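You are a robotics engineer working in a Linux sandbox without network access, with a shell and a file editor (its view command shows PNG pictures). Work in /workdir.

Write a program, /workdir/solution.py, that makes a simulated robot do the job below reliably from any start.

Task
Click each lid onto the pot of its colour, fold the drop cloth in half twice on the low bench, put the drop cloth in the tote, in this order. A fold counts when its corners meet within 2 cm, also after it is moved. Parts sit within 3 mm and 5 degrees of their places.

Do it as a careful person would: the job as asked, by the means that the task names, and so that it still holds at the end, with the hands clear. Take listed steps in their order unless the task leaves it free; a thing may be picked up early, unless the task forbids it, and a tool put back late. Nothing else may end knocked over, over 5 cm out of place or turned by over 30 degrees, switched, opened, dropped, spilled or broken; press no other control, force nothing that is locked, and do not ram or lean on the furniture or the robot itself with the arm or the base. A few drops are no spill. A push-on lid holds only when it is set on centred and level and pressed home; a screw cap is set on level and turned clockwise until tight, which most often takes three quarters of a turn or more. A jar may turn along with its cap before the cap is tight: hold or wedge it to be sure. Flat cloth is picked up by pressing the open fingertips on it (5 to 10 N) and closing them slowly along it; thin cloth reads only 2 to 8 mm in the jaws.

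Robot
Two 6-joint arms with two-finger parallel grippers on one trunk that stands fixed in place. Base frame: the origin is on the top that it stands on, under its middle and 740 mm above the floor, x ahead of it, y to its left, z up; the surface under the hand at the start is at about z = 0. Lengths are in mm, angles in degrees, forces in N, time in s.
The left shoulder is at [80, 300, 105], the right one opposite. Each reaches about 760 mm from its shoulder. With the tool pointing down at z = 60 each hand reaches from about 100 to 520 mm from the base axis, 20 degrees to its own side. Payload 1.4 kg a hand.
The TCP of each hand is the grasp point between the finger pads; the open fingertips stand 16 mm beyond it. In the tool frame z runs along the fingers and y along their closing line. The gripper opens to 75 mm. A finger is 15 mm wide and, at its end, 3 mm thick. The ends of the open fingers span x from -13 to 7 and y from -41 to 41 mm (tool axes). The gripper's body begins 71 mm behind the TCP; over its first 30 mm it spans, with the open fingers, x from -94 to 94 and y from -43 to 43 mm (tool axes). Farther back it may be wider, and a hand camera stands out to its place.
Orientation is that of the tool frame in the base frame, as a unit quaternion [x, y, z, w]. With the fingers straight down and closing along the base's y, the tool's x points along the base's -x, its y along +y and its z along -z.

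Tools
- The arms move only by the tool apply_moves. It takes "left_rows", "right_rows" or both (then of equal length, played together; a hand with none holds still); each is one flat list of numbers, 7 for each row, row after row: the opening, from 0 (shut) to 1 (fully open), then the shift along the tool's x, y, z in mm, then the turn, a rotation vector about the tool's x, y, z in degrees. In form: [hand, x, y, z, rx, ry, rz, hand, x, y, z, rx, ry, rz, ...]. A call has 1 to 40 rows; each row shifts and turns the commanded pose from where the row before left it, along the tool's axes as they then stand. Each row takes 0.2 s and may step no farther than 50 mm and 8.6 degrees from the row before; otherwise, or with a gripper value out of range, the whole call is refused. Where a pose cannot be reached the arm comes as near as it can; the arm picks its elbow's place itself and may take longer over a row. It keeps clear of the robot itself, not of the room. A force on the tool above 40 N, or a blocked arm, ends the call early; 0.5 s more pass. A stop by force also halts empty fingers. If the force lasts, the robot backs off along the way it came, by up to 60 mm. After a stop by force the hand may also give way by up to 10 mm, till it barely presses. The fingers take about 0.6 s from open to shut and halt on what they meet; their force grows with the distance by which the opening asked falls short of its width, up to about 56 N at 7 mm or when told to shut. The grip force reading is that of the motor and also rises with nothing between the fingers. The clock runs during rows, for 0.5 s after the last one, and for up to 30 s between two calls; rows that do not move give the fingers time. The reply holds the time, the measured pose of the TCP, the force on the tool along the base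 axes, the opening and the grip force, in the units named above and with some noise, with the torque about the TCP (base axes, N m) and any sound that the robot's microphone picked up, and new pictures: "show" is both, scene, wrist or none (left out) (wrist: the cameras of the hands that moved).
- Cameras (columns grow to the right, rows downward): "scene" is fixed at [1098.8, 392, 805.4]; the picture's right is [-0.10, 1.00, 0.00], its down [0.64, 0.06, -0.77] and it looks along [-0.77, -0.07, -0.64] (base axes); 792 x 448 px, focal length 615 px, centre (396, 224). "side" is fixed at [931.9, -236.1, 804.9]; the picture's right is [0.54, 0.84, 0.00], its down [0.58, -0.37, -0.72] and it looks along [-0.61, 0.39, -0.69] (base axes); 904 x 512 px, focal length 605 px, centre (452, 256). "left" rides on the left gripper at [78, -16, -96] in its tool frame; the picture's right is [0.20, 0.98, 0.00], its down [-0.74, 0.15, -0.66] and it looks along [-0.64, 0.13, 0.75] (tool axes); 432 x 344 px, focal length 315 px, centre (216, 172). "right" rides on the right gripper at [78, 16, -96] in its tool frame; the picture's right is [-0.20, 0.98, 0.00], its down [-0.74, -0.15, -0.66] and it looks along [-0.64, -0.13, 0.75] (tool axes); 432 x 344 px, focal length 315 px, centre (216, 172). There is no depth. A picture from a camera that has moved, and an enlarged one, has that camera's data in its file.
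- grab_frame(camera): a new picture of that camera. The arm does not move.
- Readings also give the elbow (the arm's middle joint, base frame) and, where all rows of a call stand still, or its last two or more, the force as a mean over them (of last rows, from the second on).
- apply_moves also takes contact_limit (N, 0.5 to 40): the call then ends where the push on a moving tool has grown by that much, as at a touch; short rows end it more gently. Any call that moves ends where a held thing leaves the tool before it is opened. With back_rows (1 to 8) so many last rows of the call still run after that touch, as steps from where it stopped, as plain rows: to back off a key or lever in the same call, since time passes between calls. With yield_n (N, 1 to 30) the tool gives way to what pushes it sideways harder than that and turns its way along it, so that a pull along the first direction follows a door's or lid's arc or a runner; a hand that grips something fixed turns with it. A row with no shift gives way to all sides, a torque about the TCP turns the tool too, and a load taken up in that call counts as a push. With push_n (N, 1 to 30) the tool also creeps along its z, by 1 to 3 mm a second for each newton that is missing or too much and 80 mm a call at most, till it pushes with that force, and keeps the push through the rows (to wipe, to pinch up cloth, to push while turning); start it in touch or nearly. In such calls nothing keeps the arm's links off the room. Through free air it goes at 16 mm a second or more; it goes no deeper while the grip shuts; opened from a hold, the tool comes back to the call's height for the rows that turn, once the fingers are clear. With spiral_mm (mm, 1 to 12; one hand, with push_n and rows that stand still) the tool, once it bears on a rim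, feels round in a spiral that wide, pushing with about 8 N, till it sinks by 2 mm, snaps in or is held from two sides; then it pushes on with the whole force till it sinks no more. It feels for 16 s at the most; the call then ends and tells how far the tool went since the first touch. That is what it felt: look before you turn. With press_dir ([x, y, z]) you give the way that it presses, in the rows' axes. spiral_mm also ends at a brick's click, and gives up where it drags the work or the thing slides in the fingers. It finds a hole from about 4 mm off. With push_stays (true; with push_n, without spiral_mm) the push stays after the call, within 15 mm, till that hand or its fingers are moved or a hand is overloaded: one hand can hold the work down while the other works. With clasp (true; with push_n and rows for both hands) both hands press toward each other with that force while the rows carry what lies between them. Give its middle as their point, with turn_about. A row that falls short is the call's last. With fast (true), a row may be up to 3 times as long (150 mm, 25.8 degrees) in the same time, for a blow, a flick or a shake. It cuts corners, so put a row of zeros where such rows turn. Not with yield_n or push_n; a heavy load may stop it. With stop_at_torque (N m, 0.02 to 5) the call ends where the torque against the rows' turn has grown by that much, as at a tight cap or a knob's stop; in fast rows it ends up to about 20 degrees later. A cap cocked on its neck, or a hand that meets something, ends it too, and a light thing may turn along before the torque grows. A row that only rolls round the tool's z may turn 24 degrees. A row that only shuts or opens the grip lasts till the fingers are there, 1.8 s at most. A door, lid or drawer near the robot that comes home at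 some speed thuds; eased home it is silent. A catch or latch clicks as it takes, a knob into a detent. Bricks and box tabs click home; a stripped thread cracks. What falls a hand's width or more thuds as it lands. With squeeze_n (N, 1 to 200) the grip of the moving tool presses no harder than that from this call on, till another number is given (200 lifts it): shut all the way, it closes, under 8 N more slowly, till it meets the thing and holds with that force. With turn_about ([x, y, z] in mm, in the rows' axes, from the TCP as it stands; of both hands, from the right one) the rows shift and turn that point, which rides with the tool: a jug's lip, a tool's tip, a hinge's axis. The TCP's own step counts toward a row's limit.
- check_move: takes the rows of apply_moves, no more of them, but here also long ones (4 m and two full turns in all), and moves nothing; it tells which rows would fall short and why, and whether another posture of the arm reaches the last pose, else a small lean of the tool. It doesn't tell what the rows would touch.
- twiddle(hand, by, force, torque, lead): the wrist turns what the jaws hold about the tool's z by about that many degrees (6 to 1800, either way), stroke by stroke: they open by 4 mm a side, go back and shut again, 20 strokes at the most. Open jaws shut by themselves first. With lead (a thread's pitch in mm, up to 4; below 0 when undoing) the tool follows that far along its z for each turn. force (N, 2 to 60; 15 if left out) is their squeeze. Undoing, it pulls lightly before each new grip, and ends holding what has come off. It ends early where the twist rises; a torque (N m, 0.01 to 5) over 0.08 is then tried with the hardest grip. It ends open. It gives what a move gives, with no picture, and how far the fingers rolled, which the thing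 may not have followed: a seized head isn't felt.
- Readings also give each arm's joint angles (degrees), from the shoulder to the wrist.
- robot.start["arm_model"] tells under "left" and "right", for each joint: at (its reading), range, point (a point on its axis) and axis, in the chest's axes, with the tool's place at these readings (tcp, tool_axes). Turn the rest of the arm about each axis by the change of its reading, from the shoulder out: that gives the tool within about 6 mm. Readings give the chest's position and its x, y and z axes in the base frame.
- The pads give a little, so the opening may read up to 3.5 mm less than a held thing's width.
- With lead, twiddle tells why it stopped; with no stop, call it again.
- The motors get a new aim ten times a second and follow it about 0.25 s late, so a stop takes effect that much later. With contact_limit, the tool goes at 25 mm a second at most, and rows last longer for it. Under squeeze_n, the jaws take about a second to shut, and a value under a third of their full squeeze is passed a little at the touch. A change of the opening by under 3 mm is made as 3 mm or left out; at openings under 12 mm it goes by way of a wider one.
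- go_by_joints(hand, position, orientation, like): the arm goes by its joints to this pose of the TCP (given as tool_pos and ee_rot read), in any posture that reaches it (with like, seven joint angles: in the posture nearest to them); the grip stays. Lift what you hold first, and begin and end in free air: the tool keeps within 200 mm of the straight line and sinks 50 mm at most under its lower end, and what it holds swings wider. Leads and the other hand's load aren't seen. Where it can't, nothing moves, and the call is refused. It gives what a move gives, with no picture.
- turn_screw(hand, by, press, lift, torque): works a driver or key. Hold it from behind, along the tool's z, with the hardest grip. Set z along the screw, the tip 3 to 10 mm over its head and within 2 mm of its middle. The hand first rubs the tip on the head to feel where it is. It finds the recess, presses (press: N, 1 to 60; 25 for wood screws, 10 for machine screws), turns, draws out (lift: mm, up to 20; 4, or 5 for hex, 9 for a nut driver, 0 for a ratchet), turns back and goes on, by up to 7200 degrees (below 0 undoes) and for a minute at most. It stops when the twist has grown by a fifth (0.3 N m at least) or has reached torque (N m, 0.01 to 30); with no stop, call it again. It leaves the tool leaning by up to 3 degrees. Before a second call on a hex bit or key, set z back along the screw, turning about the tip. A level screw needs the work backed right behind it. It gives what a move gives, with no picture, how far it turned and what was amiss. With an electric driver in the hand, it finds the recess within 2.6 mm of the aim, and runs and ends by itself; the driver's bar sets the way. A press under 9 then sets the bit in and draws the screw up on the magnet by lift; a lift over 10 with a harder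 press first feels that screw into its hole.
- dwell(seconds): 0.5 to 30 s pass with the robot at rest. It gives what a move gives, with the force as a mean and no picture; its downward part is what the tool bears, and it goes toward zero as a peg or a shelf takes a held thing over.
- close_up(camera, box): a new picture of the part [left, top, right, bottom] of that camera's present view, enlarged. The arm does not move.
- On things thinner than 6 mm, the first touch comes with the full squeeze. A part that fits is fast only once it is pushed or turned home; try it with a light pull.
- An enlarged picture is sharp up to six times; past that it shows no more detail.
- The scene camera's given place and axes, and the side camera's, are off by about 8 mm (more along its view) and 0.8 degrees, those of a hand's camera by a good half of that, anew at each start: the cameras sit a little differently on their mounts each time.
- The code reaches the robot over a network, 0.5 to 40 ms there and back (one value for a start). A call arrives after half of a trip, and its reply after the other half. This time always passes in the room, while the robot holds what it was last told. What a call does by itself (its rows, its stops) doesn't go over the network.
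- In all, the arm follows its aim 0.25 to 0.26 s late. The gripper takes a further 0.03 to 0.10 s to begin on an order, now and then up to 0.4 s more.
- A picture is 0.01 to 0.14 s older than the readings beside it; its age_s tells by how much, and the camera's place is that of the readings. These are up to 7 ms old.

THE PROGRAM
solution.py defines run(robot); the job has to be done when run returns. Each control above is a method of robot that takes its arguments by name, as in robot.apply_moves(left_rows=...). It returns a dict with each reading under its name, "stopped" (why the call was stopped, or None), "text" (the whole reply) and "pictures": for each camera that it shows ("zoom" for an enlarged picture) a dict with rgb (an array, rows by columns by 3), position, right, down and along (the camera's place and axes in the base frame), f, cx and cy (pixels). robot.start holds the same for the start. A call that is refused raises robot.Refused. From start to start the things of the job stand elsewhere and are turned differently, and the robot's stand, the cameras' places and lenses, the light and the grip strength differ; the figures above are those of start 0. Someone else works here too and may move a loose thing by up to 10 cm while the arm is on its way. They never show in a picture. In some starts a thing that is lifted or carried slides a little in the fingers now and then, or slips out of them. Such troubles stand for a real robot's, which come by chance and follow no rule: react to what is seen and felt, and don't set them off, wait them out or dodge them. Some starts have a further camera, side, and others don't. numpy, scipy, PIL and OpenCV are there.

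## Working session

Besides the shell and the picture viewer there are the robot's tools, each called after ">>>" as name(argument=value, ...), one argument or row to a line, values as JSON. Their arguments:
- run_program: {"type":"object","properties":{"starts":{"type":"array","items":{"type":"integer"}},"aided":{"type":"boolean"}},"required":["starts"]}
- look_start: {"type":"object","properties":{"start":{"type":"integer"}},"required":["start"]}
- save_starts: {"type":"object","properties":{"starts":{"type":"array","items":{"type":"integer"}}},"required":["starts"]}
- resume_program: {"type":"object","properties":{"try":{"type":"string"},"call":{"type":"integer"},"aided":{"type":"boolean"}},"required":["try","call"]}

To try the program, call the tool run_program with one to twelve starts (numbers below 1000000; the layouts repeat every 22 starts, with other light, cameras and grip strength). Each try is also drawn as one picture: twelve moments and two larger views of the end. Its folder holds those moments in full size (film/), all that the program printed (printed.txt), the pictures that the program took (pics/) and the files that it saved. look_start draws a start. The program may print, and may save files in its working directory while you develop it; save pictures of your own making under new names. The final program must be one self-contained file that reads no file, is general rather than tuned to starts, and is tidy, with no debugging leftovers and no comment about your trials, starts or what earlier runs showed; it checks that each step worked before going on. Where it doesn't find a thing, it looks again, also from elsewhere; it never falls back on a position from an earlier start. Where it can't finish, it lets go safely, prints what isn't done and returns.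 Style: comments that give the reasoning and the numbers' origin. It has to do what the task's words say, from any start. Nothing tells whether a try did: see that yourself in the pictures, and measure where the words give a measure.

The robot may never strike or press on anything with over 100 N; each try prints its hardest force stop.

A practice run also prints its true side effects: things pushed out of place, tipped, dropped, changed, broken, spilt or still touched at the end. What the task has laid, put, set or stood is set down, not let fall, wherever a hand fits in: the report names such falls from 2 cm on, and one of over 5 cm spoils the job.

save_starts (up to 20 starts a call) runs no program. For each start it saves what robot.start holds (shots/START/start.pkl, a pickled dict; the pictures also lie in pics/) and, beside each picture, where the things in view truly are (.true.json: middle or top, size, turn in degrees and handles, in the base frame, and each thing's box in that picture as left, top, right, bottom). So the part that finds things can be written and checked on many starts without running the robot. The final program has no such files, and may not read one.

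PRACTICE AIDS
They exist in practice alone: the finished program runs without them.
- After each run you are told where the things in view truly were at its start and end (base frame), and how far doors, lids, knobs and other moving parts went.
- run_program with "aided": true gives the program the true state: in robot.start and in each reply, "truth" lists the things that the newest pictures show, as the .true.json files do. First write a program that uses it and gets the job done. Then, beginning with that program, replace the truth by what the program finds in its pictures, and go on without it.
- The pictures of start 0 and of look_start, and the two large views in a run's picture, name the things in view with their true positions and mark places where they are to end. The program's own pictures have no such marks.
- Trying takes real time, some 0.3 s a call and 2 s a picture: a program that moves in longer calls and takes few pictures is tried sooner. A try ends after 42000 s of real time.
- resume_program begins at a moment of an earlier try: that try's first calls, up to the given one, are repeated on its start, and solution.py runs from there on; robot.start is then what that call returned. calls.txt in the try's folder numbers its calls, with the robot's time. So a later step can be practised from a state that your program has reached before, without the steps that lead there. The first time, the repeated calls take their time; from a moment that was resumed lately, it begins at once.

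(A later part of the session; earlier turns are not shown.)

```bash
cd /workdir; sed -n 1,330p src/h_spread.py | cut -c1-190
```

```text
# ----------------------------------------------------------------------------
# Spreading the crumpled cloth: getting the two corners of a short edge in hand
# ----------------------------------------------------------------------------

LENGTH, WIDTH = 500.0, 350.0  # the cloth's sides
LAYER = 2.7  # what a layer of it adds to a loose stack
LONG, SHORT = LENGTH - 20, WIDTH - 20  # what is left of them between two pinches
DIAGONAL = np.hypot(LONG, SHORT)
# A hanging corner tucks itself under unless it is dragged from its first touch: the hands go
# 1.6 times as far ahead as they sink. These are the ends of their way: ahead of where the corner
# comes to lie, and up from where it just touches the bench.
FLAP_WAY = ((-100, 32), (125, -108))
GENTLY = (3, 6)  # easing out over a whole swing of the cloth leaves it hanging still
ALOFT = 540.0  # held this high, a long edge hangs clear of the pots
# How a hand may face where only the hold matters.
ANY_SCOOP, ANY_NIP = {"spread": 45, "both_ways": True}, {"spread": 25, "both_ways": True}


class Pinch:
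    """A way to pinch a corner. The middle of the open fingertips comes down at inset along its
    bisector; let go, the corner comes to lie at held from them. Before the jaws shut, the outer
    fingertip alone may sweep inward."""

    def __init__(self, inset, opening, held, yaw=0.0, tilt=0.0, shift=0.0, sweep=0.0):
        self.inset, self.opening, self.held = inset, opening, held
        self.yaw, self.tilt, self.shift, self.sweep = yaw, tilt, shift, sweep

    def place(self, corner):
        return corner.place + self.inset * along(corner.inward) + self.shift

    def tilted(self, tool, corner):
        return from_rotvec(np.cross(along(corner.inward), UP) * self.tilt) @ tool


def scoop(inset, yaw=0.0):
    """The fingertips stand on the bench to both sides of the corner. That gets all that lies
    there, but can crush a single corner for good."""
    return Pinch(inset, 2 * inset + 17, inset, yaw)


def nip(layers, side, shift=0.0):
    """One fingertip stands on the cloth, 32 mm in and higher by its thickness; the other pushes
    the corner up to it. Such a corner drops flat again. On two layers the inner one has to
    stand still, or it would shift the top layer."""
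    return Pinch(11.5, 41, 16 + 3 * layers, side * 90 * DEG, layers * 2 * DEG, shift, 28 * (layers - 1))


class Hold:
    """How a hand has pinched a corner, relative to the corner's bisector. A pinch cannot turn
    over, so only one of the corner's edges can run to the other hand without a twist. The hold
    is fit if that one is known to be the short edge."""

    def __init__(self, arm, corner, pinch):
        self.neat, self.fit = corner.flat, False
        self.inset = np.array([pinch.held, (arm.tip - corner.place) @ along(corner.inward + np.pi / 2), 0])
        self.yaw = wrap(yaw_of(arm.pose[1]) - corner.inward)
        self.setbacks = 0


class Frames:
    """Places on the bench with a way ahead; across runs from the far arm's side to the near
    arm's. Indexing picks some of them."""

    def __init__(self, origin, yaw, side):
        self.origin, self.yaw, self.side = origin, yaw, side

    def __getitem__(self, index):
        return Frames(self.origin[index], self.yaw[index], self.side)

    def __call__(self, ahead, across=0.0, up=0.0):
        ahead, across, up = (np.asarray(length)[..., None] for length in (ahead, across, up))
        return (self.origin + ahead * along(self.yaw)
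                + across * self.side * along(self.yaw + np.pi / 2) + up * UP)

    def measure(self, place):
        """How far ahead and across a place lies."""
        return ((place - self.origin) @ turn(2, self.yaw))[:2] * [1, self.side]


def cheapest(frames, rough, finer, finest):
    """The frame with the least sum of three costs. Each thins out the field for the next,
    dearer one; the last takes it a thousand at a time."""
    total = rough(frames)
    frames, total = frames[np.isfinite(total)], total[np.isfinite(total)]
    total = total + finer(frames)
    order, least, best = np.argsort(total), np.inf, None
    for first in range(0, len(order), 1000):
        part = order[first:first + 1000]
        if total[part[0]] + 4 >= least:
            break
        costs = total[part] + finest(frames[part])
        if costs.min() < least:
            least, best = costs.min(), frames[part[costs.argmin()]]
    if not best:
        raise Trouble("the arms find no room for the cloth")
    note('frame', best.origin, best.yaw / DEG, 'cost', least)
    return best


def outermost(places, way):
    """The tip of a patch of cloth in this direction, taken as a corner."""
    tip = places[(places @ way).argmax()]
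    near = places[norm(places - tip) < 35]
    return Corner(tip, heading(unit(near.mean(0) - tip) - 0.4 * way))


class Spreader(Hands):
    # The cloth is worked on between board and tote. The arm next to that place is called the
    # near one; the far one only just gets there.
    @cached_property
    def middle(self):
        return at_height((self.board + self.tote.place) / 2, 0)

    @cached_property
    def near(self):
        return min(self.arms, key=lambda arm: norm(arm.base - self.middle))

    @property
    def far(self):
        return self.other(self.near)

    @property
    def stower(self):
        return min(self.arms, key=lambda arm: norm(arm.base - self.tote.place))

    def look_for_tote(self):
        """Looks where the tote was seen, or else over the whole bench."""
        for anew in (not self.tote, True):
            around = densest(self.fixed_shots(), ("blue",), 90) if anew else self.tote.place
            self.among([Layer(100)], lambda: self.park(square_round(around, 150, 100, 30)))
            if self.find_tote(around):
                return
        raise Trouble("the tote is not in sight")

    def frames(self, yaws, step=20.0):
        x, y, yaw = grid(np.arange(130, 620, step), self.middle[1] + np.arange(-400, 401, step),
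                         yaws * DEG)
        return Frames(np.c_[x, y, 0 * x], yaw, self.near.side)

    def chart(self, shot, centre, half=150, step=1.25, z=1.0):
        keep(self, shot)
        return Chart(shot, at_height(centre, 0), half, self.room, step,
                     z + Tote.FLOOR * self.stowed, self.stowed)

    def drapes(self, height):
        return [Layer(height)] + [Drape(arm.tip) for arm in self.arms if arm.hold]

    # -- taking hold and letting go -------------------------------------------

    def approach(self, arm, corner, pinch, **options):
        """Brings the open fingers over a corner. Gives their attitude and the close view."""
        place = pinch.place(corner)
        tool = self.plan_touch(arm, place, corner.inward + pinch.yaw, opening=pinch.opening, **options)
        self.set_jaws({arm: pinch.opening}, 2)
        hover = place + 42 * tool[:, 2] / tool[2, 2]  # back along the fingers, the corner stays in view
        self.among(self.drapes(35), lambda: self.travel(arm, arm.for_tip(hover, tool)))
        return tool, self.chart(self.hand_shot(arm), corner.place, 80, 0.75)

    def close_on(self, arm, corner, pinch, tool):
        note('pinch', arm.name, corner, 'yaw', yaw_of(tool) / DEG, 'lean', np.arccos(-tool[2, 2]) / DEG)
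        place, tool = pinch.place(corner), pinch.tilted(tool, corner)
        if (self.room_for_fingers(place, tool, arm.opening) > 8 and self.press_on(arm, place, tool, 7)
                and self.shut_on_cloth(arm, 7, pinch.sweep * along(corner.inward))):
            arm.hold = Hold(arm, corner, pinch)
            see(self, 'shut', arm, corner)
        else:
            self.let_go([arm])
        return arm.hold is not None

    def take_end(self, arm, end):
        """Pinches an end of the cloth, whatever its shape; after a miss, farther in."""
        if end.flat and self.try_corner(arm, end):
            return
        for deeper in (0, 25):
            tool, chart = self.approach(arm, end, scoop(20), **ANY_SCOOP)
            seen = self.find_end(chart, end.place, end.inward, 30)
            if seen and (seen.flat or not end.flat):
                end = seen
            if deeper:
                end = Corner(end.place + deeper * along(end.inward), end.inward)
            if self.close_on(arm, end, scoop(20), tool):
                return
        raise Trouble("the fingers missed the cloth")

    def try_corner(self, arm, corner):
        """Nips a corner if it looks right from close by too. Gives it, or None."""
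        pinch = nip(1, self.near.side * (1 if arm is self.near else -1))
        for _ in range(2):
            try:
                tool, chart = self.approach(arm, corner, pinch, **ANY_NIP)
            except Trouble as trouble:
                note('no approach', corner, trouble)
                return None
            corners = chart.corners(corner.place, 30, corner.inward, 32 * DEG)
            note('close', corners)
            close = next((c for c in corners if c.flat or c.square and corner.flat), None)
            close = close or corner.flat and chart.stack(corner, 25)
            if not close:
                return None
            corner = close
            if self.close_on(arm, corner, pinch, tool):
                arm.hold.neat = True
                return corner
        return None

    def take_corner(self, arm, places, wanted=None):
        """Looks at these places in turn, and pinches the first flat corner that is wanted, or
        else another."""
        def candidates():
            others = []
            for place in places:
                self.set_jaws({arm: JAW})
                shot = self.look_at(arm, place, heading(place - arm.base), self.drapes(70), 300)
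                corners = self.chart(shot, place, 180).corners(place, 160, 0, np.pi) if shot else []
                note('corners', arm.name, place, corners)
                for corner in corners:
                    if corner.likely and (not wanted or wanted(corner)):
                        yield corner
                    elif corner.likely:
                        others.append(corner)
            yield from sorted(others, key=lambda corner: not corner.flat)

        tried = []
        for corner in candidates():
            if all(norm(corner.place - old.place) > 25 or corner.flat > old.flat for old in tried):
                tried.append(corner)
                taken = self.try_corner(arm, corner)
                if taken:
                    return taken
        return None

    def let_go(self, arms, height=110):
        self.set_jaws({arm: 45 for arm in arms})
        for arm in arms:
            arm.hold, arm.dropped = None, arm.tip
        self.carry({arm: [arm.tip + 15 * UP, at_height(arm.tip, max(arm.tip[2] + 20, height))]
                    for arm in arms}, speed=120)

    def put_down(self, arm):
        """Lowers what this hand holds onto free bench, and lets go."""
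        other = self.other(arm)
        if not other.hold:
            self.among(self.drapes(100), lambda: self.park(at_height(arm.tip, 0)[None], [other]))
        places = self.frames(np.zeros(1)).origin
        cost = (norm(places - at_height(arm.tip, 0)) / 40
                + shortfall(self.room(places), 60 + arm.tip[2] / 4, 20) / 8)
        for up in (50, min(arm.tip[2], 450)):
            cost += self.strain_aloft(arm, places + up * UP)
        if other.hold:
            cost += shortfall(norm((places - other.tip)[:, :2]), 280, 0) / 10
        for _ in range(3):
            place = places[cost.argmin()]
            cost += 20 * (norm(places - place) < 80)
            if arm.opening < 0.4 or arm.tip[2] < 70 and self.room(arm.tip) > 0:
                break
            with suppress(Trouble):
                high = max(arm.tip[2], 110)
                self.carry({arm: [at_height(arm.tip, high), at_height(place, high), place + 50 * UP]})
        with suppress(Trouble):
            self.let_go([arm])

    def by_hold(self):
        """The arms, the one with the worse hold first. Of two rough holds the thinner is better."""
        return sorted(self.arms, key=lambda arm: (arm.hold.fit, arm.hold.neat, -arm.opening) if arm.hold else ())

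    def regroup(self, last):
        """After a setback the better hold, if it is a true corner, is kept for the next attempt."""
        for arm in self.arms:
            if arm.opening < 0.4:
                arm.hold = None
        for arm in (arm for arm in self.by_hold() if arm.hold):
            arm.hold.setbacks += 1
            if last or self.other(arm).hold or not arm.hold.neat or arm.hold.setbacks > 2:
                self.put_down(arm)

    # -- the cloth as it lies ---------------------------------------------------

    def find_cloth(self):
        """The places on the bench that the cloth covers."""
        field = square_round(self.middle, 300, 60, 0)
        self.among([Layer(100)], lambda: self.park(field[self.room(field) > 0]))
        shots = self.fixed_shots(box_corners(self.middle + 30 * UP, [300, 400, 30]))
        places = cloth_places([self.chart(shot, self.middle, 440, 3) for shot in shots])
        centre = places.mean(0) if len(places) > 200 else self.middle
        radial = heading(centre - self.near.base)
        self.set_jaws({self.near: JAW})
        shots += [self.look_at(self.near, centre, radial + off * DEG, [Layer(100)], 460)
                  for off in (-60, 60)]
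        return cloth_places([self.chart(shot, centre, 340, 2.5) for shot in shots if shot])

    def ends_for(self, arm, places):
        """The ends of this patch of cloth that the hand can take, the best first, with their
        costs. A thin end that sticks out is likely a single layer close to a corner."""
        centre, options = places.mean(0), []
        for way in RING[::2]:
            end = outermost(places, way)
            place = end.place + 20 * along(end.inward)
            # Behind the heap an end may be only its top; the end last held has led nowhere.
            cost = ((norm(places - end.place) < 70).sum() / 40 - norm(end.place - centre) / 20
                    + 3 * way @ unit(centre - arm.base) + shortfall(self.room(place), 40, 15)
                    + shortfall(norm(end.place - arm.dropped), 130, 0) / 3
                    + self.strain_at_bench(arm, place, end.inward, opening=60, **ANY_SCOOP)[0][0] / 4)
            options.append((cost, end))
        ends = []
        for cost, end in sorted(options, key=lambda option: option[0]):
            if cost < np.inf and all(norm(end.place - other.place) > 110 for _, other in ends):
                ends.append((cost, end))
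        return ends

    def take_any_end(self):
        """A hand takes a flat corner, or else some end; the near hand if it can."""
        places = self.find_cloth()
        if len(places) < 400:
            return self.take_out()
        for arm in sorted(self.arms, key=lambda arm: norm(arm.base - places.mean(0)) - 60 * (arm is self.near)):
            ends = [end for _, end in self.ends_for(arm, places)]
            if ends:
                self.among([Layer(100)], lambda: self.park(places[::200], [self.other(arm)]))
            if self.take_corner(arm, [end.place for end in ends[:4]]):
                return
            for end in ends[:3]:
                with suppress(Trouble):
                    return self.take_end(arm, self.look_for_end(arm, end, 40) or end)
        self.take_out()

    def take_out(self):
        """Lifts the cloth out of the tote, by the middle of what shows there."""
        arm, middle = self.stower, at_height(self.tote.place, 0)
```

```bash
cd /workdir; sed -n 331,550p src/h_spread.py | cut -c1-190
```

```text
        yaw, pinch = heading(middle - arm.base), Pinch(0, 60, 0, shift=(Tote.FLOOR + 3 * LAYER) * UP)
        self.stowed = True
        try:
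            self.set_jaws({arm: JAW})
            shot = self.look_at(arm, middle, yaw, self.drapes(70), 380) or self.hand_shot(arm)
            chart = self.chart(shot, middle, 190, 3)
            depth = cv2.distanceTransform((chart.cloth > 0.5).astype(np.uint8), cv2.DIST_L2, 3)
            if depth.max() * chart.step < 15:
                raise Trouble("no end of the cloth is to be had")
            spot = Corner(chart.places.reshape(-1, 3)[depth.argmax()], yaw)
            if not self.close_on(arm, spot, pinch, self.approach(arm, spot, pinch, **ANY_SCOOP)[0]):
                raise Trouble("the fingers missed the cloth")
        finally:
            self.stowed = False
        # Straight up and then a little toward the arm, the cloth does not draw the tote along.
        self.carry({arm: [at_height(arm.tip, 300), at_height(arm.tip - 40 * along(yaw), 500)]})

    def find_end(self, chart, near, inward, reach):
        """The cloth's end that points against this heading: a flat corner, or just its tip."""
        places = cloth_places([chart])
        places = places[norm(places - near) < reach + 35]
        if len(places) * chart.step ** 2 < 300:
            return None
        tip = outermost(places, -along(inward))
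        flat = [c for c in chart.corners(tip.place, 100, inward, 96 * DEG) if c.flat]
        return min(flat, key=lambda corner: norm(corner.place - tip.place), default=tip)

    def look_for_end(self, arm, expected, reach):
        """Follows the cloth's end with the camera, till it is in the middle of the view."""
        self.set_jaws({arm: JAW})
        end, place = None, expected.place
        for _ in range(3):
            shot = self.look_at(arm, place, expected.inward, self.drapes(60), 300)
            end = shot and self.find_end(self.chart(shot, place, 190), place, expected.inward, reach)
            if not end or norm(end.place - place) < 50 or norm(end.place - expected.place) > 150:
                break
            place = end.place
        return end

    # -- the tail: the lowest point of hanging cloth is at or near a corner -----

    def plan_tail(self, holder, taker, length):
        def lying(f):
            return sum(shortfall(self.room(f(ahead)), 80, least) for ahead, least
                       in ((-60, 10), (0, 45), (150, -20))) / 10

        def holding(f):
            return (self.strain_aloft(holder, f(-70, 0, length + 20))
                    + self.strain_aloft(holder, f(240, 0, length - 190))
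                    + np.abs(wrap(f.yaw - heading(f(0) - taker.base))) / (15 * DEG)
                    + shortfall(-norm(f(0) - at_height(taker.base, 0)), -480, -580) / 10)

        def taking(f):
            return sum(self.strain_at_bench(taker, f(ahead), f.yaw)[0] for ahead in (-30, 60)) / 2

        return cheapest(self.frames(np.arange(-90, 91, 15)), lying, holding, taking)

    def take_tail(self, holder):
        """Hangs the cloth from one hand and drags its tail onto the bench for the other. Gives
        about how much cloth is between them."""
        taker = self.other(holder)
        length = DIAGONAL - 40 if holder.hold.neat else 480 if holder.opening < 3.3 else 380
        for _ in range(3):
            frame = self.plan_tail(holder, taker, length)
            self.among(self.drapes(100), lambda: self.park(frame(0)[None], [taker]))
            self.carry({holder: [holder.tip + 50 * UP, frame(-70, 0, min(length + 100, 570))]}, speed=220)
            self.shake(np.cross(UP, unit(at_height(holder.tip - holder.base, 0))))
            self.carry({holder: [frame(-70, 0, length + 20)]}, rest=8)
            self.carry({holder: [frame(90, 0, length - 75), frame(240, 0, length - 190)]}, speed=130)
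            end = self.look_for_end(taker, Corner(frame(0), frame.yaw), 150)
            # A tail that has not touched the bench shows beyond the hand, or not at all.
            ahead = (end.place - frame(0)) @ along(frame.yaw) if end else 170
            length = np.clip(length - min(ahead, 170), 280, DIAGONAL)
            note('tail', frame(0), end, 'ahead', ahead, 'length', length)
            if ahead < 110:
                with suppress(Trouble):
                    self.take_end(taker, end)
                    return length
        raise Trouble("the cloth's tail is not to be had")

    # -- two hands ------------------------------------------------------------

    def stretch(self, least):
        """Takes the hands apart in the air till the cloth holds them back, and shakes it out.
        Gives their distance."""
        far, near = self.far, self.near
        # Between the arms, and ahead enough for both to be at ease.
        frame = Frames(np.array([380, near.side * (250 - least) / 3, ALOFT]), 0.0, near.side)
        goals = {far: frame(0), near: frame(0, least)}
        self.carry({arm: [arm.tip + 45 * UP * (arm.tip[2] < 400), goal] for arm, goal in goals.items()},
                   {arm: tool_axes(heading(goal - arm.base)) for arm, goal in goals.items()},
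                   speed=200, rest=1)
        self.shake(along(0.0))
        span = norm(near.tip - far.tip)
        while span < DIAGONAL:
            self.carry({near: [near.tip + frame(0, 24) - frame(0)]}, speed=90, rest=1)
            gain, span = norm(near.tip - far.tip) - span, norm(near.tip - far.tip)
            if gain < 13:
                break
        self.carry({near: [near.tip + frame(0, -50) - frame(0)]})
        self.shake(along(0.0))
        return span

    def shake(self, way):
        """Swings the cloth to and fro near its own pace of about once a second. That throws
        off a flap that hangs over the held edge."""
        beats, aims = np.array([1, 0, -1, 0] * 3 + [0] * 4), {}
        for arm in (arm for arm in self.arms if arm.hold):
            strokes = {0: np.zeros(6)}
            for beat in (1, -1):
                q = arm.q
                for reach in np.arange(1, 6) * 22:
                    farther = posture(arm, arm.tip + beat * reach * way, arm.pose[1], q)
                    if np.abs(farther - arm.q).max() > 28 * DEG or not self.is_free(arm, farther)[0]:
                        break
                    q = farther
                strokes[beat] = q - arm.q
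            aims[arm] = [arm.aim + strokes[beat] for beat in beats]
            note('shake', arm.name, [int(norm(arm.forward(arm.q + strokes[b])[0] - arm.pose[0])) for b in (1, -1)])
        self.send(aims, fast=True)
        if any(arm.opening < 0.4 for arm in aims):
            raise Trouble("the cloth has slipped out")

    def plan_flap(self, taker, holds, inward):
        """The origin is where the corner comes to lie; inward is its bisector in the frame."""
        def lying(f):
            clear = sum(shortfall(self.room(f(*at)), wanted, least) for at, wanted, least in (
                ((-90, 0), 40, 5), ((0, 0), 90, 45), ((80, -70), 40, -10), ((80, 70), 40, -10)))
            # Where it hangs at first, the cloth has to keep off the trunk and the arms' feet.
            line = np.linspace(*(across for across, _ in holds.values()), 3)
            return (clear + sum(shortfall(f(FLAP_WAY[0][0], at)[:, 0], 190, 110)
                                + shortfall(self.from_front(f(200, at)), 50, -np.inf) / 4 for at in line)) / 8

        def holding(f):
            return sum(self.strain_aloft(arm, f(ahead, across, max(up + rise, 50)))
                       for arm, (across, up) in holds.items() for ahead, rise in FLAP_WAY
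                       ) + shortfall(-norm(f(0) - at_height(taker.base, 0)), -460, -580) / 12

        def taking(f):
            return sum(self.strain_at_bench(taker, f(*at), f.yaw + f.side * inward + np.pi / 2, 15, True, 41)[0]
                       for at in ((-30, 0), (45, 40), (45, -40))) / 3

        return cheapest(self.frames(np.arange(-40, 41, 10)), lying, holding, taking)

    def way_to_rest(self, arm, frame, across):
        """Lays the hand's end of the cloth down beyond the flap, if need be on pots or tote."""
        ahead, share, up = grid(np.arange(120, 301, 20), [1, 0.85, 0.7, 0.55], [50, 105, 140])
        places = frame(ahead, share * across, up)
        cost = (self.strain_aloft(arm, places) + up / 30 + 10 * (1 - share)
                + np.abs(ahead - 110 - 0.5 * arm.tip[2]) / 25
                + shortfall(self.from_front(places), 60, -np.inf) / 8
                + np.where(up < 100, shortfall(self.room(places), 60, 30) / 8, 0))
        place = places[cost.argmin()]
        high = max(place[2], min(arm.tip[2], 105))
        stops = [at_height(place, high), place]
        return [at_height(arm.tip, high), *stops] if arm.tip[2] < high - 20 else stops

    def take_flap(self, taker, span):
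        """One hand changes to the corner that a short edge joins to the other hand's. That corner
        is dragged onto the bench, where it lies flat. Raising the taker lifts the other corners
        off the bench, and brings the far hand nearer."""
        keeper, way = self.other(taker), 1 if taker is self.near else -1
        angle = np.arccos(np.clip(SHORT / (span + 30), SHORT / DIAGONAL, 0.77))
        tilt, length = (8 if taker is self.near else 20) * DEG, SHORT - 25  # a round ridge
        # How far across and up from that corner each hand is.
        holds = {keeper: length * np.array([-way * np.cos(angle - tilt), np.sin(angle - tilt)])}
        holds[taker] = holds[keeper] + max(span - 25, 230) * np.array([way * np.cos(tilt), np.sin(tilt)])
        frame = self.plan_flap(taker, holds, way * (angle - tilt - 45 * DEG))
        (back, high), (ahead, low) = FLAP_WAY
        above = np.clip(ALOFT - max(up for _, up in holds.values()), high, high + 50)
        self.carry({arm: [frame(back, across, up + above)] for arm, (across, up) in holds.items()},
                   speed=200, rest=2, ease=GENTLY)
        self.carry({arm: [frame(back + 1, across, up + high), frame(ahead, across, max(up + low, 50))]
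                    for arm, (across, up) in holds.items()}, speed=170)
        self.carry({arm: self.way_to_rest(arm, frame, across) for arm, (across, _) in holds.items()
                    if arm is taker or arm.tip[2] > 230})
        see(self, 'flaps')
        self.let_go([taker])
        places = [frame(-25), frame(80, -70 * way), frame(0, 110 * way), frame(-90, -50 * way), frame(60, 210 * way)]
        if not self.take_corner(taker, places, lambda corner: (
                norm(corner.place - taker.dropped) > 110 and norm(corner.place - keeper.tip) < SHORT + 25)):
            raise Trouble("no corner of the cloth lies flat")

    def leave_hanging(self, arm):
        """Lowers this hand's end of the cloth toward where it will hang from the other, and lets go."""
        keeper = self.other(arm)
        if keeper.tip[2] < ALOFT - 60:
            self.stretch(250)
        way = arm.tip - keeper.tip
        self.carry({arm: [keeper.tip + 0.7 * way - min(0.7 * norm(way), 250) * UP]})
        self.let_go([arm])

    def take_short_edge(self):
        """From the cloth as it lies or is held to its hanging untwisted by a short edge. The hand
        with the worse hold goes by way of the tail to the other end of the better one's short
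        edge. Its new hold is fit by that."""
        if not any(arm.hold for arm in self.arms):
            self.take_any_end()
            see(self, 'end')
        for _ in range(7):
            worse, better = self.by_hold()
            if worse.hold and worse.hold.fit:
                return
            if worse.hold:
                self.leave_hanging(worse)
            least = np.clip(self.take_tail(better) - 130, 230, 450)
            see(self, 'tail %d' % least)
            span = self.stretch(least)
            see(self, 'span %d' % span)
            worse, better = self.by_hold()
            self.take_flap(worse, span)
            span = self.stretch(np.clip(norm(worse.tip - better.tip) - 50, 250, 420))
            worse.hold.fit = span < SHORT + 50
            if not SHORT - 25 < span < SHORT + 50:
                better.hold.fit = better.hold.neat = False
            see(self, 'span %d' % span)
        raise Trouble("the cloth does not open out")
```

```bash
cd /workdir; sed -n 1,270p src/i_fold.py | cut -c1-190
```

```text
# ----------------------------------------------------------------------------
# Folding: the cloth hangs by one edge, its lower half is dragged onto the bench,
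# and the hands come back over it to the lower edge.
# ----------------------------------------------------------------------------

HALF_LONG = LENGTH / 2 - 4  # the bend takes up a little
# A hanging edge digs in and rolls under, unless it is dragged for about 100 mm while it barely
# bears on the bench. The hands' way for that: ahead of where the edge comes to lie, and up from
# where it just touches.
DRAG_WAY = ((-85, 8), (115, -52))
# Round the second fold the outer layer needs about 16 mm more than the inner one. So the first
# fold sets the inner one off to the near side, and the two pairs of corners share that.
OFFSET = 12.0
# For the second fold the hands lift the far side and so drag the near one toward them, to about
# this far from where the far side lay. There the far hand reaches it.
DRAGGED = 190.0
# The hands' stops, as ahead, in from the side's ends, up and the share of their turn: from where
# the far side lay, and then from the near one. The arc keeps the cloth taut, or it would crease
# short of its middle. The side itself stays slack, or its hem would stay flopped over.
SIDE_WAY = ((35, 30, 45, 0), (0, 30, 110, 0.1), (-30, 30, 190, 0.25))
ARC_OVER = ((-155, 30, 150, 0.45), (-105, 30, 125, 0.65))
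ARC_DOWN = ((-80, 30, 98, 0.85), (-58, 28, 64, 1), (-42, 22, 40, 1))
ARC_END = ((-26, 17, 22, 1), (-26, 3, 14, 1))
# The corners have to meet within 20 mm, of which the stack's height takes some.
GAP_ALLOWED = 17.0
PATIENCE = 1700.0  # s on the robot's clock, after which the cloth gets no new attempt


def outline_fits(charts, frames, pairs):
    """For each frame, how many of these pairs of places show cloth and wood, in this order."""
    # 1 is cloth, -1 wood, 0 unseen.
    evidence = np.clip(sum(2 * chart.cloth - chart.seen for chart in charts), -1, 1)
    return sum(np.maximum(np.minimum(charts[0].at(evidence, frames(*inner)),
                                     -charts[0].at(evidence, frames(*outer))), 0)
               for inner, outer in pairs)


def fit_edge(charts, frame, width):
    """The frame near this one whose open edge and sides part cloth from wood best, or None."""
    ahead, across, skew = grid(np.arange(-100, 171, 5), np.arange(-70, 71, 5), np.arange(-32, 33, 2) * DEG)
    frames = Frames(frame(ahead, width / 2 + across), frame.yaw + skew, frame.side)
    frames.origin = frames(0, -width / 2)
    if not charts:
        return None
    pairs = [((7, at), (-7, at)) for at in np.linspace(10, width - 10, 20)]
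    pairs += [((at, side + way), (at, side - way)) for at in np.linspace(10, 100, 7)
              for side, way in ((0, 7), (width, -7))]
    fits = outline_fits(charts, frames, pairs)
    fits -= np.abs(across) / 60  # with no side in view, the cloth is where it was meant to be
    near = fits > fits.max() - 1
    note('fit', fits.max(), near.sum(), frames.origin[near].mean(0), frames.origin[near].std(0), frames.yaw[near].mean() / DEG)
    if fits.max() < 8:
        return None
    return Frames(frames.origin[near].mean(0), frames.yaw[near].mean(), frame.side)


class Folder(Spreader):
    doubts = 0  # how often a stack's top corner did not show

    # A frame's origin is the far hand's corner of an edge; the rest of the cloth lies ahead.

    def inward(self, arm, frame):
        """The bisector of the edge's corner on this arm's side."""
        return frame.yaw + (1 if arm is self.far else -1) * frame.side * np.pi / 4

    def corner_of(self, arm, frame, width):
        return Corner(frame(0, width * (arm is self.near)), self.inward(arm, frame))

    def frame_of(self, corners):
        """The frame whose edge runs between these two corners, and that edge's length."""
        far, near, side = corners[self.far].place, corners[self.near].place, self.near.side
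        return Frames(at_height(far, 0), heading(near - far) - side * np.pi / 2, side), norm(near - far)

    def side_of(self, frame):
        """The frame of the far side of the cloth that is folded once."""
        return Frames(frame(HALF_LONG), frame.yaw + frame.side * np.pi / 2, frame.side)

    def fence(self, arm, frame, span):
        """The way from this hand to the other one on an edge."""
        return frame(0, span if arm is self.far else -span) - frame(0)

    def strain_at_corner(self, arm, frames, width, pinch, **options):
        corner = self.corner_of(arm, frames, width)
        return self.strain_at_bench(arm, pinch.place(corner), corner.inward + pinch.yaw, spread=15,
                                    opening=pinch.opening, alone=True, **options)[0]

    def strain_at_edge(self, frames):
        return sum(self.strain_at_corner(arm, frames, WIDTH, nip(1, frames.side), both_ways=True,
                                         fence=self.fence(arm, frames, SHORT)) for arm in self.arms)

    def strain_at_end(self, frames):
        """At the end of the second fold the far arm is stretched and its wrist wound up, and the
        near arm is cramped."""
        side = self.side_of(frames)
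        far, near = ((side(DRAGGED - 17, across) - arm.base)[..., :2]
                     for arm, across in ((self.far, 17), (self.near, HALF_LONG - 17)))
        roll = np.abs(wrap(heading(far) - frames.yaw + frames.side * np.pi / 4)) / DEG
        return (shortfall(-norm(far), -600, -750) / 8 + shortfall(norm(near), 260, 195) / 8
                + shortfall(-roll, -100, -150) / 4)

    def strain_of_both_folds(self, frames):
        side = self.side_of(frames)
        return self.strain_at_edge(frames) + self.strain_at_end(frames) + sum(
            self.strain_at_corner(arm, side, HALF_LONG, nip(2, -side.side)) for arm in self.arms)

    def plan_fold(self):
        """The frame in which the cloth's lower edge is to lie."""
        def lying(f):
            # No finger comes to the fold's near end, so that may lie right at the bench's edge.
            rooms = [np.min([self.room(f(ahead, share * WIDTH), 45 * share) for share in np.linspace(0, 1, 4)], 0)
                     for ahead in (DRAG_WAY[0][0], -10, LENGTH / 4, LENGTH / 2)]
            return self.strain_at_end(f) + shortfall(rooms[0], 30, -5) / 5 + sum(
                shortfall(room, 50, 12) / 5 + shortfall(room, 25, 12) for room in rooms[1:])

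        def holding(f):
            # If it must be, a hand begins its drag a little late.
            return sum(self.strain_aloft(arm, f(0.54 * LONG, across, 0.45 * LONG))
                       + np.minimum(*(self.strain_aloft(arm, f(DRAG_WAY[0][0] + late, across, LONG - 20)) + late / 2
                                      for late in (0, 30)))
                       for arm, across in ((self.far, 22), (self.near, WIDTH - 22)))

        def folding(f):
            return sum(self.strain_of_both_folds(Frames(f(ahead), f.yaw, f.side))
                       for ahead in (-10, 15)) / 2 - self.strain_at_end(f)

        return cheapest(self.frames(np.arange(-45, 46, 5), 10), lying, holding, folding)

    def carry_edge(self, frame, width, span, stops, sags=(0, 0), **options):
        """Takes the held edge through these places (ahead, up); each hand lower by its sag."""
        ways = {arm: [frame(ahead, (width + side * span) / 2, up - sag) for ahead, up in stops]
                for arm, side, sag in zip((self.far, self.near), (-1, 1), sags)}
        self.carry(ways, **options)

    def look_back(self, arm, frame, width):
        """The hand turns about its fingertips till its camera sees the lower edge."""
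        yaw, lean, swing = grid(np.arange(60, 151, 10), np.arange(-30, 46, 10), np.arange(-45, 46, 10))
        inward = np.sign(self.inward(arm, frame) - frame.yaw)
        tools = tool_axes(frame.yaw + inward * yaw * DEG, lean * DEG, swing * DEG)
        q, mount = arm.for_tip(arm.tip, tools), self.mounts[arm]
        edge = frame(*grid(np.array([-40, 20, 80]), np.linspace(-30, width + 30, 9)))
        seen = (edge - arm.tip) @ tools @ mount.tool.T + mount.tcp + mount.tool @ TIP
        # The shut fingers hide a wedge below their tips.
        across, down = np.moveaxis(mount.pixel(seen) - mount.pixel(mount.tcp + mount.tool @ TIP), -1, 0)
        share = (mount.shows(seen, 8) & (np.abs(across) > 0.6 * down + 15)).mean(1)
        cost = (30 * (1 - share) + yaw / 30 + np.hypot(lean, swing) / 20
                + shortfall(arm.room_in_joints(q) / DEG, 12, 5)
                + shortfall(self.gap_between(arm, q), 40, 20) / 4)
        best = cost.argmin()
        note('look back', arm.name, cost[best], share[best], yaw[best], lean[best], swing[best])
        if np.isfinite(cost[best]) and share[best] > 0.15:
            _, axes = pose_line(arm.pose, (arm.pose[0], tools[best]))
            path = arm.for_tip(arm.tip, axes)
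            self.follow({arm: path if arm.room_in_joints(path).min() > 0 else joint_line(arm.q, q[best])})
            return self.hand_shot(arm)
        return None

    def lay_lower_half(self, frame, width, span, hang, sags, wishes):
        """Gives the frame in which the lower edge has come to lie, if it shows."""
        (back, high), (ahead, low) = DRAG_WAY
        self.carry_edge(frame, width, span, [(back, hang + 30)], sags, wishes=wishes, speed=180,
                        rest=2, ease=GENTLY)
        see(self, 'hang')
        self.carry_edge(frame, width, span, [(back + 3, hang + high), (ahead, hang + low),
                                             (0.55 * hang, 0.5 * hang)], sags, speed=130)
        shots = [self.look_back(arm, frame, width) for arm in (self.far, self.near)]
        charts = [self.chart(shot, frame(50, width / 2), width / 2 + 130, 2.5) for shot in shots if shot]
        see(self, 'half')
        return fit_edge(charts, frame, width)

    def left_behind(self, arm, corner):
        """Raises a pinch, inward so that it draws at nothing, and looks whether a lower layer
        still lies there."""
        inward = along(corner.inward)
        self.carry({arm: [arm.tip + 30 * UP + 45 * inward]}, speed=80)
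        chart = self.chart(self.hand_shot(arm), corner.place, 70, 1.0)
        offsets, eye = chart.places - corner.place, chart.shot.place
        wedge = offsets @ inward > np.abs(offsets @ np.cross(UP, inward)) - 8
        # The held tips stick out of the jaws by up to 25 mm. Lines of sight beyond that are clear.
        passing = chart.places + (eye - chart.places) * arm.tip[2] / eye[2]
        wedge &= (passing - arm.tip) @ inward < -28
        note('behind', chart.cloth[wedge].sum(), 'of', chart.seen[wedge].sum())
        return chart.cloth[wedge].sum() > 100

    def take_stack(self, arm, corner, pinch, layered=False, **options):
        """Pinches all the layers at a corner that lies about there. Gives the corner as seen.
        Several layers read over 2 mm in the jaws."""
        for _ in range(5):
            tool, chart = self.approach(arm, corner, pinch, **options)
            seen = chart.stack(corner, 40)
            if not seen:
                self.set_jaws({arm: JAW})
                shot = self.look_at(arm, corner.place, corner.inward, self.drapes(50))
                corner = shot and self.chart(shot, corner.place, 170).stack(corner, 105) or corner
            elif norm(seen.place - corner.place) > 25:
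                corner = seen
            elif self.close_on(arm, seen, pinch, tool):
                if not layered or arm.opening > 2 and not self.left_behind(arm, seen):
                    return seen
                self.set_down_on({arm: seen})
                corner = seen
        raise Trouble("a corner of the cloth is not to be had")

    def find_lower_corners(self, frame, width, span):
        """The hands creep back toward the lower edge till their cameras have its corners."""
        found = {}
        for ahead, up in ((60, 50), (35, 30), (15, 25)):
            self.carry_edge(frame, width, span, [(ahead, up)], speed=80)
            for arm in self.arms:
                expected = self.corner_of(arm, frame, width)
                corner = self.chart(self.hand_shot(arm), expected.place, 90, 0.75).stack(expected, 45)
                note('lower', arm.name, expected.place, corner)
                if corner and corner.hemmed:
                    found[arm] = corner
            if len(found) == 2:
                break
        return found

    def span_of(self, width):
        """The hands' distance when they hold an edge of this width."""
        return width - sum(arm.hold.inset[0] for arm in self.arms)

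    def double_over(self, frame, width, strain, both_ways=False):
        """Brings the held edge over the lower one. Gives that one's corners, if they lie flat
        and where the strain of what follows is low."""
        arms, span, hang = (self.far, self.near), self.span_of(width), LONG - 11
        wishes = {arm: self.plan_touch(arm, frame(25, (width + side * span) / 2),
                                       self.inward(arm, frame) + arm.hold.yaw, alone=True, both_ways=both_ways,
                                       fence=self.fence(arm, frame, span))
                  for arm, side in zip(arms, (-1, 1))}
        aimed, missed, least = frame, [], strain(frame)[0]
        sags = np.zeros(2)  # how much lower each hand must go
        for attempt in range(7):
            if self.near.tip[2] < 300:
                self.carry_edge(aimed, width, span - 15, [(60, 120), (130, 0.75 * hang), (20, hang + 30)],
                                wishes=wishes, speed=180)
            laid = self.lay_lower_half(aimed, width, span, hang, sags, wishes) or frame
            if max(norm(laid(0, at) - frame(0, at)) for at in (0, width)) < 50 + 10 * attempt:
                # Held cloth hangs straight down, so the hands must stay lower than they are
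                # ahead, or the bend rolls too far.
                over = Frames(laid(0, OFFSET), laid.yaw, laid.side)
                self.carry_edge(over, width, span, [(0.5 * hang, 0.45 * hang), (0.3 * hang, 0.26 * hang)],
                                speed=130)
                lower = self.find_lower_corners(over, width, span)
                missed += [arm for arm in arms if arm not in lower]
                if max(map(missed.count, arms)) > 3:
                    break
                if len(lower) == 2:
                    laid = self.frame_of(lower)[0]
                    note('strain', strain(laid)[0], 'planned', least)
                    if strain(laid)[0] < least + 10 * (1 + attempt):
                        return lower
            # A side that hangs short touches late, and so lands too far ahead.
            ahead, across = np.transpose([frame.measure(laid(0, at)) - [0, at] for at in (0, width)])
            note('laid', ahead, across, 'sags', sags)
            # It lands 2 mm farther back for each mm of sag, and a tilt swings it sideways.
            change = np.clip(sags + 0.45 * ahead, -45, 85) - sags
            sags = sags + change
            aimed = Frames(aimed(0, -across.mean() - 1.5 * (change[0] - change[1])), frame.yaw, frame.side)
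        # A hold that is twisted after all folds its side of the cloth over.
        max(arms, key=missed.count).hold.fit = False
        return None

    def change_ends(self, lower):
        """The hands put their worn holds down and nip the lower corners. Gives their distance."""
        frame, width = self.frame_of(lower)
        self.carry_edge(frame, width, self.span_of(width), [(130, 80), (145, 30)], speed=130)
        self.let_go(self.arms, 45)
        see(self, 'put')
```

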